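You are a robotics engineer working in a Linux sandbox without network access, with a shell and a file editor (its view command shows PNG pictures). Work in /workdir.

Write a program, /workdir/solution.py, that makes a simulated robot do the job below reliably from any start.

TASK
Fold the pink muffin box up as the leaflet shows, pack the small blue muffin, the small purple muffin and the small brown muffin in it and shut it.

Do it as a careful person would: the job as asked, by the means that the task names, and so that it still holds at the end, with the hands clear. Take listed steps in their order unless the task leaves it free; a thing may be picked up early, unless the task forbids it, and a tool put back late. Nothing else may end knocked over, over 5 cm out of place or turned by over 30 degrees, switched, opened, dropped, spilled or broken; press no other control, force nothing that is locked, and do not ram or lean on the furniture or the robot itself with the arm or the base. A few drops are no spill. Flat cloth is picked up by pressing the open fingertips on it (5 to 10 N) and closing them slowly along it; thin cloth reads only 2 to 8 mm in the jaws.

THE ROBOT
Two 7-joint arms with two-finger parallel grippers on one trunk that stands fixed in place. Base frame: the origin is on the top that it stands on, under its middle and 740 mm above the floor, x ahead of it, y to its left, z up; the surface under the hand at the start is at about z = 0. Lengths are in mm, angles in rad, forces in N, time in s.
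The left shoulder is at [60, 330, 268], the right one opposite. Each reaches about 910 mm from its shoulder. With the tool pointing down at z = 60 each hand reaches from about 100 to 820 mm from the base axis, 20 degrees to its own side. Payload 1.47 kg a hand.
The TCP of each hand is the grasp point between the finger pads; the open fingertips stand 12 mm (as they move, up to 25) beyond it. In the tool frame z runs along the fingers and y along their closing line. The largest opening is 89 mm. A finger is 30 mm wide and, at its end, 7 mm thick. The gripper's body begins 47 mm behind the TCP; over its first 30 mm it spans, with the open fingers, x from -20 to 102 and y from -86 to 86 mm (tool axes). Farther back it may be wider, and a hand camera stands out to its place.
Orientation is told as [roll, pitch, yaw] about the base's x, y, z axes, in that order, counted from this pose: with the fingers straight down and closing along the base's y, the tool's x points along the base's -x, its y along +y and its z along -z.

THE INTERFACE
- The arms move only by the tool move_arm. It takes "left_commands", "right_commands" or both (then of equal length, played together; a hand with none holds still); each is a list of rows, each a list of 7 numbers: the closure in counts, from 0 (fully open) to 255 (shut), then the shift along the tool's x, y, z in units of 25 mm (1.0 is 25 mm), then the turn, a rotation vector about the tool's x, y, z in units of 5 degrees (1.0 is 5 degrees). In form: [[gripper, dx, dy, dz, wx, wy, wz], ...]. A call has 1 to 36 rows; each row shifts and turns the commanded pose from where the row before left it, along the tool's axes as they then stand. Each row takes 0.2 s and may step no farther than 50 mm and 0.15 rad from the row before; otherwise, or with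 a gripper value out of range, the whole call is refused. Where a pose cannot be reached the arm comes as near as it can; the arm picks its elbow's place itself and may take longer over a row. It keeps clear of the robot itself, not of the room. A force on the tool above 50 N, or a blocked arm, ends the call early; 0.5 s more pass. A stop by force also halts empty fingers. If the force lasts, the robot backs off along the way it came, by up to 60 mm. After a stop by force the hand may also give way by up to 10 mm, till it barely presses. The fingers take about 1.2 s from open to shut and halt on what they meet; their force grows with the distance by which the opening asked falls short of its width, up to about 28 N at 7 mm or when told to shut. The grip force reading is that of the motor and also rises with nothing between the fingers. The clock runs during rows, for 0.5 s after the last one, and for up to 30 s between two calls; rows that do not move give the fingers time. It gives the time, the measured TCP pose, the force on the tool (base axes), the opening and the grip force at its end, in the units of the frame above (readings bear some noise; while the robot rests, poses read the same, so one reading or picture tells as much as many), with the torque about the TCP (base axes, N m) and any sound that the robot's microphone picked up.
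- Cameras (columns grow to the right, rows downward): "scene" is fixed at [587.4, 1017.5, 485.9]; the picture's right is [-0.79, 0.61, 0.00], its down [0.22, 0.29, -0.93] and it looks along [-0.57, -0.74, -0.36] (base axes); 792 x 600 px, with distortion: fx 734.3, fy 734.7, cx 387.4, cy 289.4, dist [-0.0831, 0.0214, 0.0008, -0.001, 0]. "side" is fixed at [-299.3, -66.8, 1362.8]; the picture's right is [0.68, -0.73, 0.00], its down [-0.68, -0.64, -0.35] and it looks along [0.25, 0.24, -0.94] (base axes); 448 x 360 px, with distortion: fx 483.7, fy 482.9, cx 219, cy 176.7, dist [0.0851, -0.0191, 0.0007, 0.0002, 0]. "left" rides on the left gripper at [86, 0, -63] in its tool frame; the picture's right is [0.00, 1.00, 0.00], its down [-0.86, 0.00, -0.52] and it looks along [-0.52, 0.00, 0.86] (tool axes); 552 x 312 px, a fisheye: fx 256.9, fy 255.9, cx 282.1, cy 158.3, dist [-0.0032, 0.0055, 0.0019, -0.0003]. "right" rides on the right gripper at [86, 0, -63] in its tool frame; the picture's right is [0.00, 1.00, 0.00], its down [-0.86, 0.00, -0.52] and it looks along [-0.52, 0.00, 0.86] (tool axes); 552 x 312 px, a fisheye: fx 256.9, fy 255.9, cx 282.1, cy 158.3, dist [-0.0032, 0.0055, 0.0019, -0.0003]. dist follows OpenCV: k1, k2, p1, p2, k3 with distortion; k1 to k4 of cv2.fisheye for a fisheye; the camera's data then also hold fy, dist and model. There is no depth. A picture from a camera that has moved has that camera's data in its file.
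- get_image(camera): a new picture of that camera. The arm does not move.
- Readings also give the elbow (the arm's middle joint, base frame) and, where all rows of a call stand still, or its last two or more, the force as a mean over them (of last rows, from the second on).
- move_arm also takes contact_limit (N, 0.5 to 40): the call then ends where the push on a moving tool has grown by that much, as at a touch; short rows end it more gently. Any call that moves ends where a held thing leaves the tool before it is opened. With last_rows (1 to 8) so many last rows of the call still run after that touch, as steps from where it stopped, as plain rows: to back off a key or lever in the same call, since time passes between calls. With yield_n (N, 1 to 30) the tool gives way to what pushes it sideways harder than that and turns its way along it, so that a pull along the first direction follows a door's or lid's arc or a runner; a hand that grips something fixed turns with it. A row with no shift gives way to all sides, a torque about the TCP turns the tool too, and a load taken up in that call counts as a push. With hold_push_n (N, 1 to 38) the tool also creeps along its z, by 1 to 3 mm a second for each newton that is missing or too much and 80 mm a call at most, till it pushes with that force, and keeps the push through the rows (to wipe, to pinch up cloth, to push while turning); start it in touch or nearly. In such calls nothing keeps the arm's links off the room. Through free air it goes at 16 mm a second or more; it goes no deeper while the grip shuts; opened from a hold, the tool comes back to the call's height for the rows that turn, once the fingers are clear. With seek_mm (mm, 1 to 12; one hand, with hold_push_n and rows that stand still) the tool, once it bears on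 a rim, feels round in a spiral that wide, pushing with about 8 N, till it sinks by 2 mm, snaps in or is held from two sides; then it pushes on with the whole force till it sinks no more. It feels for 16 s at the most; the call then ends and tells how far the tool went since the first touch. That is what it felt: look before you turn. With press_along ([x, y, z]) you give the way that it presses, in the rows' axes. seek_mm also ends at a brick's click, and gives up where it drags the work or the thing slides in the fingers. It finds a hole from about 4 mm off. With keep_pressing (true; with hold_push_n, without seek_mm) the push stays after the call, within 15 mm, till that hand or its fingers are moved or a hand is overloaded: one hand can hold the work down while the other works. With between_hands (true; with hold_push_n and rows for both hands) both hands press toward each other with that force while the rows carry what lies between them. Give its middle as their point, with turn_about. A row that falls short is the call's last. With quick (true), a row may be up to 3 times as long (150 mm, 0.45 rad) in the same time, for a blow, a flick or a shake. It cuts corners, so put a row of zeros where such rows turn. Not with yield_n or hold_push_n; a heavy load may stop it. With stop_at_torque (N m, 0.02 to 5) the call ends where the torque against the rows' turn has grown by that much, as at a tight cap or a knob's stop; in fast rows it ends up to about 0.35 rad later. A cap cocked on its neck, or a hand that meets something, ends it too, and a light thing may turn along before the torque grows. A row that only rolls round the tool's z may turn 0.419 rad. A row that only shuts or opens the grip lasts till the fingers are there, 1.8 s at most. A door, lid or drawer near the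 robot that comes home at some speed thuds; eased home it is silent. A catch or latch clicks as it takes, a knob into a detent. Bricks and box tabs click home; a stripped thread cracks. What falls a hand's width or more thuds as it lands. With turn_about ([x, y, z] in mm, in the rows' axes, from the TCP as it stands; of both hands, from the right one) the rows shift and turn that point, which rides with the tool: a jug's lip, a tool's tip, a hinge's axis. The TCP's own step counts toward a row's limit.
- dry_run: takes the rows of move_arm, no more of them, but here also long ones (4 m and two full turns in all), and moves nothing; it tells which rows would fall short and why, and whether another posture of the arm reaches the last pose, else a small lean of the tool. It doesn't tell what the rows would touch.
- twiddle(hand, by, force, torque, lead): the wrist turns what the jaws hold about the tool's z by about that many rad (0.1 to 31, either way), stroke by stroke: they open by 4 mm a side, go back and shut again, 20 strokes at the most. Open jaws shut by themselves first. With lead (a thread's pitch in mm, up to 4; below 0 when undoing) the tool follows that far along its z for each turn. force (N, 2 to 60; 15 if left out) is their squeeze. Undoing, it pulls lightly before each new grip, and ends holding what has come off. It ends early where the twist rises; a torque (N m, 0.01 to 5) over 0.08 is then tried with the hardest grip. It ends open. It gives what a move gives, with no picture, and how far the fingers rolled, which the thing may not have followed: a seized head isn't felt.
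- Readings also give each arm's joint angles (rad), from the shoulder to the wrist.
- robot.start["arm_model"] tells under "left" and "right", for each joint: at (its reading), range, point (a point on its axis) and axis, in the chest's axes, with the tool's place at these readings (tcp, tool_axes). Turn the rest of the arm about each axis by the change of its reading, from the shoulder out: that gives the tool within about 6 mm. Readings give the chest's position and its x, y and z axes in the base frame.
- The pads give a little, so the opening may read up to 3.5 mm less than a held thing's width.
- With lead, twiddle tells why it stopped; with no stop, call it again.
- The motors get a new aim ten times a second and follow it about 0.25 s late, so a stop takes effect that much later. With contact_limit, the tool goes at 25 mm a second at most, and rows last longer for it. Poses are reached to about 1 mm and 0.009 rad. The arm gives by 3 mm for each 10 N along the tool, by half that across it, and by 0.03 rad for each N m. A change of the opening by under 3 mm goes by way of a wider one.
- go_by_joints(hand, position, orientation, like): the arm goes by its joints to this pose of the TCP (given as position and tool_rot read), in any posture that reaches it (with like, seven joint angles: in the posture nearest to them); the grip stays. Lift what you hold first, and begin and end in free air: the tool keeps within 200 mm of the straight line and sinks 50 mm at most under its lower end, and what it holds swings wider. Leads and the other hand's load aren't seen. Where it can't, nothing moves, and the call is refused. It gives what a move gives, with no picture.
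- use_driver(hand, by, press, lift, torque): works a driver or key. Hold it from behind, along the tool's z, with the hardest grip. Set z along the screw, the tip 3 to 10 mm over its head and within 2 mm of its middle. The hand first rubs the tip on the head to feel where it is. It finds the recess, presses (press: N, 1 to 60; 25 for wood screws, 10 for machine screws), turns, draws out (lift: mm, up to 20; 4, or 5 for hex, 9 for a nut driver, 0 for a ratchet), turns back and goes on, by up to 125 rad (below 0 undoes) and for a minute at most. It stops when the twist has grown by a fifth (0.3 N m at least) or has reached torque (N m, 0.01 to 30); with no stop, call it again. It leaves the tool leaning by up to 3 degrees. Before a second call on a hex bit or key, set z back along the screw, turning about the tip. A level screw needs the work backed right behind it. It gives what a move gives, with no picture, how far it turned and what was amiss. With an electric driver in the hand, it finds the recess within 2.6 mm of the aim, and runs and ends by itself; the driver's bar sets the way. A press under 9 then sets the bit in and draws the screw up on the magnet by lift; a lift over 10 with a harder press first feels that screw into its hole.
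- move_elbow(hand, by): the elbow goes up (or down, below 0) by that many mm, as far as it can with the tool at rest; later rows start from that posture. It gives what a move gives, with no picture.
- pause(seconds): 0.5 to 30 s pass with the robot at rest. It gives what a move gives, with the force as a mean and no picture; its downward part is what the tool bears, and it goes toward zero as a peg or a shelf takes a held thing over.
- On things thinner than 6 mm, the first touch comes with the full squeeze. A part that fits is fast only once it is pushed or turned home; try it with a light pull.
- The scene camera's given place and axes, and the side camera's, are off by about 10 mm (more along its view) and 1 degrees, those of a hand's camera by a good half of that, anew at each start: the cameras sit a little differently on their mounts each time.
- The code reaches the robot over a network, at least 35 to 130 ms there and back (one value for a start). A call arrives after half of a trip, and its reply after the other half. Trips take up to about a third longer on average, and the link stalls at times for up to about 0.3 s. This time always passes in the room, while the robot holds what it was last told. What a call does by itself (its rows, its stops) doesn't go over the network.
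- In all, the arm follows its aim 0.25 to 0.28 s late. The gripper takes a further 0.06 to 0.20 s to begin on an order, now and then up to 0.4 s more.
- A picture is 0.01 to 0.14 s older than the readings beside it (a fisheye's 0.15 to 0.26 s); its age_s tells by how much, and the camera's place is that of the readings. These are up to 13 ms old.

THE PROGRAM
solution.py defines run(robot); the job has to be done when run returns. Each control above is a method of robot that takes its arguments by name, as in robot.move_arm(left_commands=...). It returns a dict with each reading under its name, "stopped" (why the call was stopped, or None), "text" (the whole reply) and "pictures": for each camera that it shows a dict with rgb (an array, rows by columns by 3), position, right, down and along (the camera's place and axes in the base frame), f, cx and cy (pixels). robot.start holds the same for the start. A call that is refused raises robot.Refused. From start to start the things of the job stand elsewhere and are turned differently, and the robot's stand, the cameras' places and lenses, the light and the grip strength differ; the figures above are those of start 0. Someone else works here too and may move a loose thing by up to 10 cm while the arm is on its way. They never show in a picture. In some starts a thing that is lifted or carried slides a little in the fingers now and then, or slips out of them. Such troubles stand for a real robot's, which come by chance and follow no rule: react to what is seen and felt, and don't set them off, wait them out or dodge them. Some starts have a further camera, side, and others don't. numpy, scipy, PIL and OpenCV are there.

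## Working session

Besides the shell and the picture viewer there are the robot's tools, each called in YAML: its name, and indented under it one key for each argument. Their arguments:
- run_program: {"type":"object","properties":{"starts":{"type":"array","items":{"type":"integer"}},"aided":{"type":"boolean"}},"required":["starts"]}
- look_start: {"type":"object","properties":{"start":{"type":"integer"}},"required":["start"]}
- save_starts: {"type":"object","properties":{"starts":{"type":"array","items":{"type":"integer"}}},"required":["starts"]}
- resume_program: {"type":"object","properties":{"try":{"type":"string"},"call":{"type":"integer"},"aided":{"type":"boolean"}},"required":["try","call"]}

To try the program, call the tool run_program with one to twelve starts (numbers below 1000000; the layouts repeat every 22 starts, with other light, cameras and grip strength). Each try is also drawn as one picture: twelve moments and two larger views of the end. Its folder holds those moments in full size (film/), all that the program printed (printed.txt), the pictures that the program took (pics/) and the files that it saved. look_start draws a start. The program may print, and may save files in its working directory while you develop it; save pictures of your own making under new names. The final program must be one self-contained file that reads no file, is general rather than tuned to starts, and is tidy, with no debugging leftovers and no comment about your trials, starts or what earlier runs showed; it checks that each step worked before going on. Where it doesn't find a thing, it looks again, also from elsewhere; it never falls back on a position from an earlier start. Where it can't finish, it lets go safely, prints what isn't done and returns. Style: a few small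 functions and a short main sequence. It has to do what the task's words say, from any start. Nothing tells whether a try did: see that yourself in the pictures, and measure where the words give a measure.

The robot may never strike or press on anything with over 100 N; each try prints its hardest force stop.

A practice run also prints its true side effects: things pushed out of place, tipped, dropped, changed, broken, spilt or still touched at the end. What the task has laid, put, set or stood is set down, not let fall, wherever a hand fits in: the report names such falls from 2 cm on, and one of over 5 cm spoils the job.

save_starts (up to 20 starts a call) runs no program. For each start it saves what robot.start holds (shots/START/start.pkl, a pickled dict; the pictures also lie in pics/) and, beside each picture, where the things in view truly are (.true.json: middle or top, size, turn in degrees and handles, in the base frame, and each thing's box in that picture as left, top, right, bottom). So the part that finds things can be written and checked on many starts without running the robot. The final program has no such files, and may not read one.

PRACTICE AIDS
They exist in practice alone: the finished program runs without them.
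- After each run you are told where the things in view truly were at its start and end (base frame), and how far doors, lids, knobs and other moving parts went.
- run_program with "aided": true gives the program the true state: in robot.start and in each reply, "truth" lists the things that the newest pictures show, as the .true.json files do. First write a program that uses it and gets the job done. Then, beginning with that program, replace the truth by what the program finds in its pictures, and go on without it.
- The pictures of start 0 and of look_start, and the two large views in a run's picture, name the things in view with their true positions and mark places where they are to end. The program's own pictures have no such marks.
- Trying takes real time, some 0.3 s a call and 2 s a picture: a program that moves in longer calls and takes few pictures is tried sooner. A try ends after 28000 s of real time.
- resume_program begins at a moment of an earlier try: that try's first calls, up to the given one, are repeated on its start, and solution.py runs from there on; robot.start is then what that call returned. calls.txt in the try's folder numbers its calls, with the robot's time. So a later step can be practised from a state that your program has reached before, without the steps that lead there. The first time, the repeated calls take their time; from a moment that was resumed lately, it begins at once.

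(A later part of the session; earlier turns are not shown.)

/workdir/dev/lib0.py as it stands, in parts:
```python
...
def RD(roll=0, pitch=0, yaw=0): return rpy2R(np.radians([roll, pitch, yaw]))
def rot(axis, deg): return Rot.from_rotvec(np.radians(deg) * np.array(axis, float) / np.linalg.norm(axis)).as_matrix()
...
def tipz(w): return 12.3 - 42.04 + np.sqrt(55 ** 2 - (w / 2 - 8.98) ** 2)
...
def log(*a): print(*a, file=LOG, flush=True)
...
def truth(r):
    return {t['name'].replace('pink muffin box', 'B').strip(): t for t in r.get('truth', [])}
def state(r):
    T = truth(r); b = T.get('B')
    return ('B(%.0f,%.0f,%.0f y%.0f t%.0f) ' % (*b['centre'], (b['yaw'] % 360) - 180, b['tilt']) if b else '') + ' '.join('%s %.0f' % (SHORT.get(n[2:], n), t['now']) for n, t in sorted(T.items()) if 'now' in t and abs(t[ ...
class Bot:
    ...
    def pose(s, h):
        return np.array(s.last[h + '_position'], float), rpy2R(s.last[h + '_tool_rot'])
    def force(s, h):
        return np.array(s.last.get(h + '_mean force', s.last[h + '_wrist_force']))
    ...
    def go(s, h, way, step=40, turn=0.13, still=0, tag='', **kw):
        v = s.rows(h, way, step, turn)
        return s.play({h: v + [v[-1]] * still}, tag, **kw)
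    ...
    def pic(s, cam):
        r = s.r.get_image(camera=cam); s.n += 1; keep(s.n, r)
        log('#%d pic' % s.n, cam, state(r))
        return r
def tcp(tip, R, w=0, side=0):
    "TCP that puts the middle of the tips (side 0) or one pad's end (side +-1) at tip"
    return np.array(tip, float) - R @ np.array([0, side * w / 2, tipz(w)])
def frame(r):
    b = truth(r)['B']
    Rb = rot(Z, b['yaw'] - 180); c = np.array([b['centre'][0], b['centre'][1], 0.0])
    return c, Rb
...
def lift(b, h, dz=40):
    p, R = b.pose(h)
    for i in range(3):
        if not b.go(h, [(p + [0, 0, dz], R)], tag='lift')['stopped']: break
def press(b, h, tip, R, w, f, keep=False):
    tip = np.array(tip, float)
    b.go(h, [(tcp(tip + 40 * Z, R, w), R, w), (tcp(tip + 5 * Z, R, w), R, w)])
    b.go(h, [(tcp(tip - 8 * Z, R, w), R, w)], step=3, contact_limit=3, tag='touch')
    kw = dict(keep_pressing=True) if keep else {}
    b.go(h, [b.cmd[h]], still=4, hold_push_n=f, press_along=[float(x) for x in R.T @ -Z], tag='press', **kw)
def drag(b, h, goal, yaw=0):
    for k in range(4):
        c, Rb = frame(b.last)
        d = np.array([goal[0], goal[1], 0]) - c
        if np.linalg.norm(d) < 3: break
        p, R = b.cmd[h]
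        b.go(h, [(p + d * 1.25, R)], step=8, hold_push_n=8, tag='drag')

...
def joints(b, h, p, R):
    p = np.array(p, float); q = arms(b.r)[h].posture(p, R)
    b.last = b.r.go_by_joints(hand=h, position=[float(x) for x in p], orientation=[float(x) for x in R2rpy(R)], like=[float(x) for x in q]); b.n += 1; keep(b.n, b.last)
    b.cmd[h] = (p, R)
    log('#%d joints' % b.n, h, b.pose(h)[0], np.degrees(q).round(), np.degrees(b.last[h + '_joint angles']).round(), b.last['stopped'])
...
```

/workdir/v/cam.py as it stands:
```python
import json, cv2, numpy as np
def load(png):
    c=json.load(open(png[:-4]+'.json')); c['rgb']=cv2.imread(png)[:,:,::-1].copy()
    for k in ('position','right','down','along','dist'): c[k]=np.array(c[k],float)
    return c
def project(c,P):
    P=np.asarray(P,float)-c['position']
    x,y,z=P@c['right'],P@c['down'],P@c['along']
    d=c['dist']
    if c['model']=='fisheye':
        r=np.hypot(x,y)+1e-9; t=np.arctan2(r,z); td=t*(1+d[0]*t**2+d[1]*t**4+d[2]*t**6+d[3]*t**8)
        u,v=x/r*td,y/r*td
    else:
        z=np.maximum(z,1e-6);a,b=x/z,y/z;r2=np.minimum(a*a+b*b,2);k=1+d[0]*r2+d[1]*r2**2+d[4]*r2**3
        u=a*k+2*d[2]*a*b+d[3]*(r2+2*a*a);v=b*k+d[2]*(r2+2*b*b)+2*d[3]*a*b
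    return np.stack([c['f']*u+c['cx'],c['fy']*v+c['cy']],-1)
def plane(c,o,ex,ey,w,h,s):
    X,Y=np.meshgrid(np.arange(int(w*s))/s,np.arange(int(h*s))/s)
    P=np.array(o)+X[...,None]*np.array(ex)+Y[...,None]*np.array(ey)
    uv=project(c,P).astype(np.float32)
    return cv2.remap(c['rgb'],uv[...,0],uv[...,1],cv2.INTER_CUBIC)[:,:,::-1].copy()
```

```bash
cd /workdir; dev/lg
```

```text
runs/020_start0
#1 pic side B(324,18,2 y-5 t0) 
#2 R[282 22 80] e[-2.3 0.1 -0. ] F[ 0.6 0.5 -0.2] w80.1 | B(324,18,2 y-5 t0)
#3 R[263 25 25] e[-1.3 2.1 1. ] F[-0.1 0.6 0.7] w80.5 | B(324,18,2 y-5 t0)
#4 touch R[264 24 19] e[-0.4 0.6 7.9] F[-0.3 0.1 1.4] w80.5 row 5R: TOUCH | B(324,18,2 y-5 t0)
#5 press R[264 26 16] e[ 0.3 2.6 -2.7] F[-5.2 -6.1 27.1] w85.9 | B(324,19,2 y-5 t0)
#6 L[462 6 37] e[-1.9 0.7 1. ] F[ 0.2 -0.3 -0.6] w0.2 | B(324,19,2 y-5 t0)
#7 L[464 7 24] F[ 0.4 -0.2 0.9] w0.2 | B(325,19,2 y-5 t0)
#8 edge L[456 9 27] e[-2.5 2.4 3.9] F[13.5 -1.6 0.2] w0.2 | B(324,19,2 y-5 t0) LS 3
#9 th 10 L[454 9 36] F[14.1 -0.6 0.2] w0.2 | B(324,19,2 y-5 t0) LS 13
#10 th 20 L[452 10 44] e[ 1.9 0.1 -0.6] F[12.1 0.6 0.6] w0.2 | B(324,19,2 y-5 t0) LS 23
#11 th 30 L[446 10 53] F[11.2 0.8 3. ] w0.2 | B(324,19,2 y-5 t0) LS 34
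#12 th 40 L[439 11 61] e[-0.6 0.4 1.7] F[10.7 1.7 5.5] w0.2 | B(324,19,1 y-5 t0) LS 47
#13 L[460 4 47] e[-6.6 -2. -3.7] F[ 0.1 -0.1 -0.1] w0.2 | B(324,20,2 y-5 t0) LS 19
#14 45 15 L[453 7 42] F[ 0.3 -0.1 0.8] w0.2 | B(324,20,2 y-5 t0) LS 17
#15 35 25 L[443 9 51] e[1.2 1.7 0.2] F[-0.1 -0.1 -0. ] w0.2 | B(324,20,2 y-5 t0) LS 17
#16 25 31 L[433 10 57] e[0.5 2. 0.2] F[-0.3 -0.3 0.2] w0.2 | B(324,20,2 y-5 t0) LS 17
#17 45 31 L[452 9 57] e[0.3 2.3 0.1] F[-0.1 0.1 -0.2] w0.2 | B(324,20,2 y-5 t0) LS 17
#18 10 38 L[418 11 65] F[-0.4 -0.1 -0.2] w0.2 | B(324,20,2 y-5 t0) LS 17
#19 25 38 L[432 10 65] F[-0. -0. 0.] w0.2 | B(325,20,2 y-5 t0) LS 17
#20 0 39 L[407 11 65] F[ 0. -0.1 0.1] w0.2 | B(325,20,2 y-5 t0) LS 17
#21 10 38 L[417 10 64] F[-0.2 -0. 0. ] w0.2 | B(325,20,2 y-5 t0) LS 17
#22 20 36 L[427 10 62] e[0.1 1.5 0.2] F[-0.1 0.1 -0.2] w0.2 | B(325,20,2 y-5 t0) LS 17
#23 0 39 L[407 11 66] F[-0.3 0.1 0.1] w0.2 | B(325,20,2 y-5 t0) LS 17
#24 -10 38 L[397 13 64] F[-0.1 -0.2 0. ] w0.2 | B(325,20,2 y-5 t0) LS 17
#25 -10 38 L[397 13 64] F[-0.1 -0.1 0.2] w0.2 | B(325,20,2 y-5 t0) LS 17
#26 10 38 L[417 11 64] F[0.1 0.3 0.2] w0.2 | B(325,20,2 y-5 t0) LS 17
#27 25 38 L[432 9 64] F[0.3 0. 0. ] w0.2 | B(325,20,2 y-5 t0) LS 17
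#28 -10 34 L[397 12 61] F[ 0.2 0. -0.1] w0.2 | B(325,20,2 y-5 t0) LS 17
#29 -10 22 L[396 12 48] F[ 0.2 0. -0.2] w0.2 | B(325,20,2 y-5 t0) LS 17
#30 -10 38 L[397 13 65] F[ 0.1 0. -0.1] w0.2 | B(325,20,2 y-5 t0) LS 17
#31 0 39 L[408 12 66] F[-0.2 -0.1 0.1] w0.2 | B(325,20,2 y-5 t0) LS 17
#32 10 39 L[418 11 66] F[-0.1 -0.3 -0.1] w0.2 | B(325,20,2 y-5 t0) LS 17
#33 25 39 L[432 10 65] F[-0.3 -0.1 0.2] w0.2 | B(325,20,2 y-5 t0) LS 17
B(325,21,2 y-5 t0) LS 17
B(326,21,2 y-5 t0) LS 17
```

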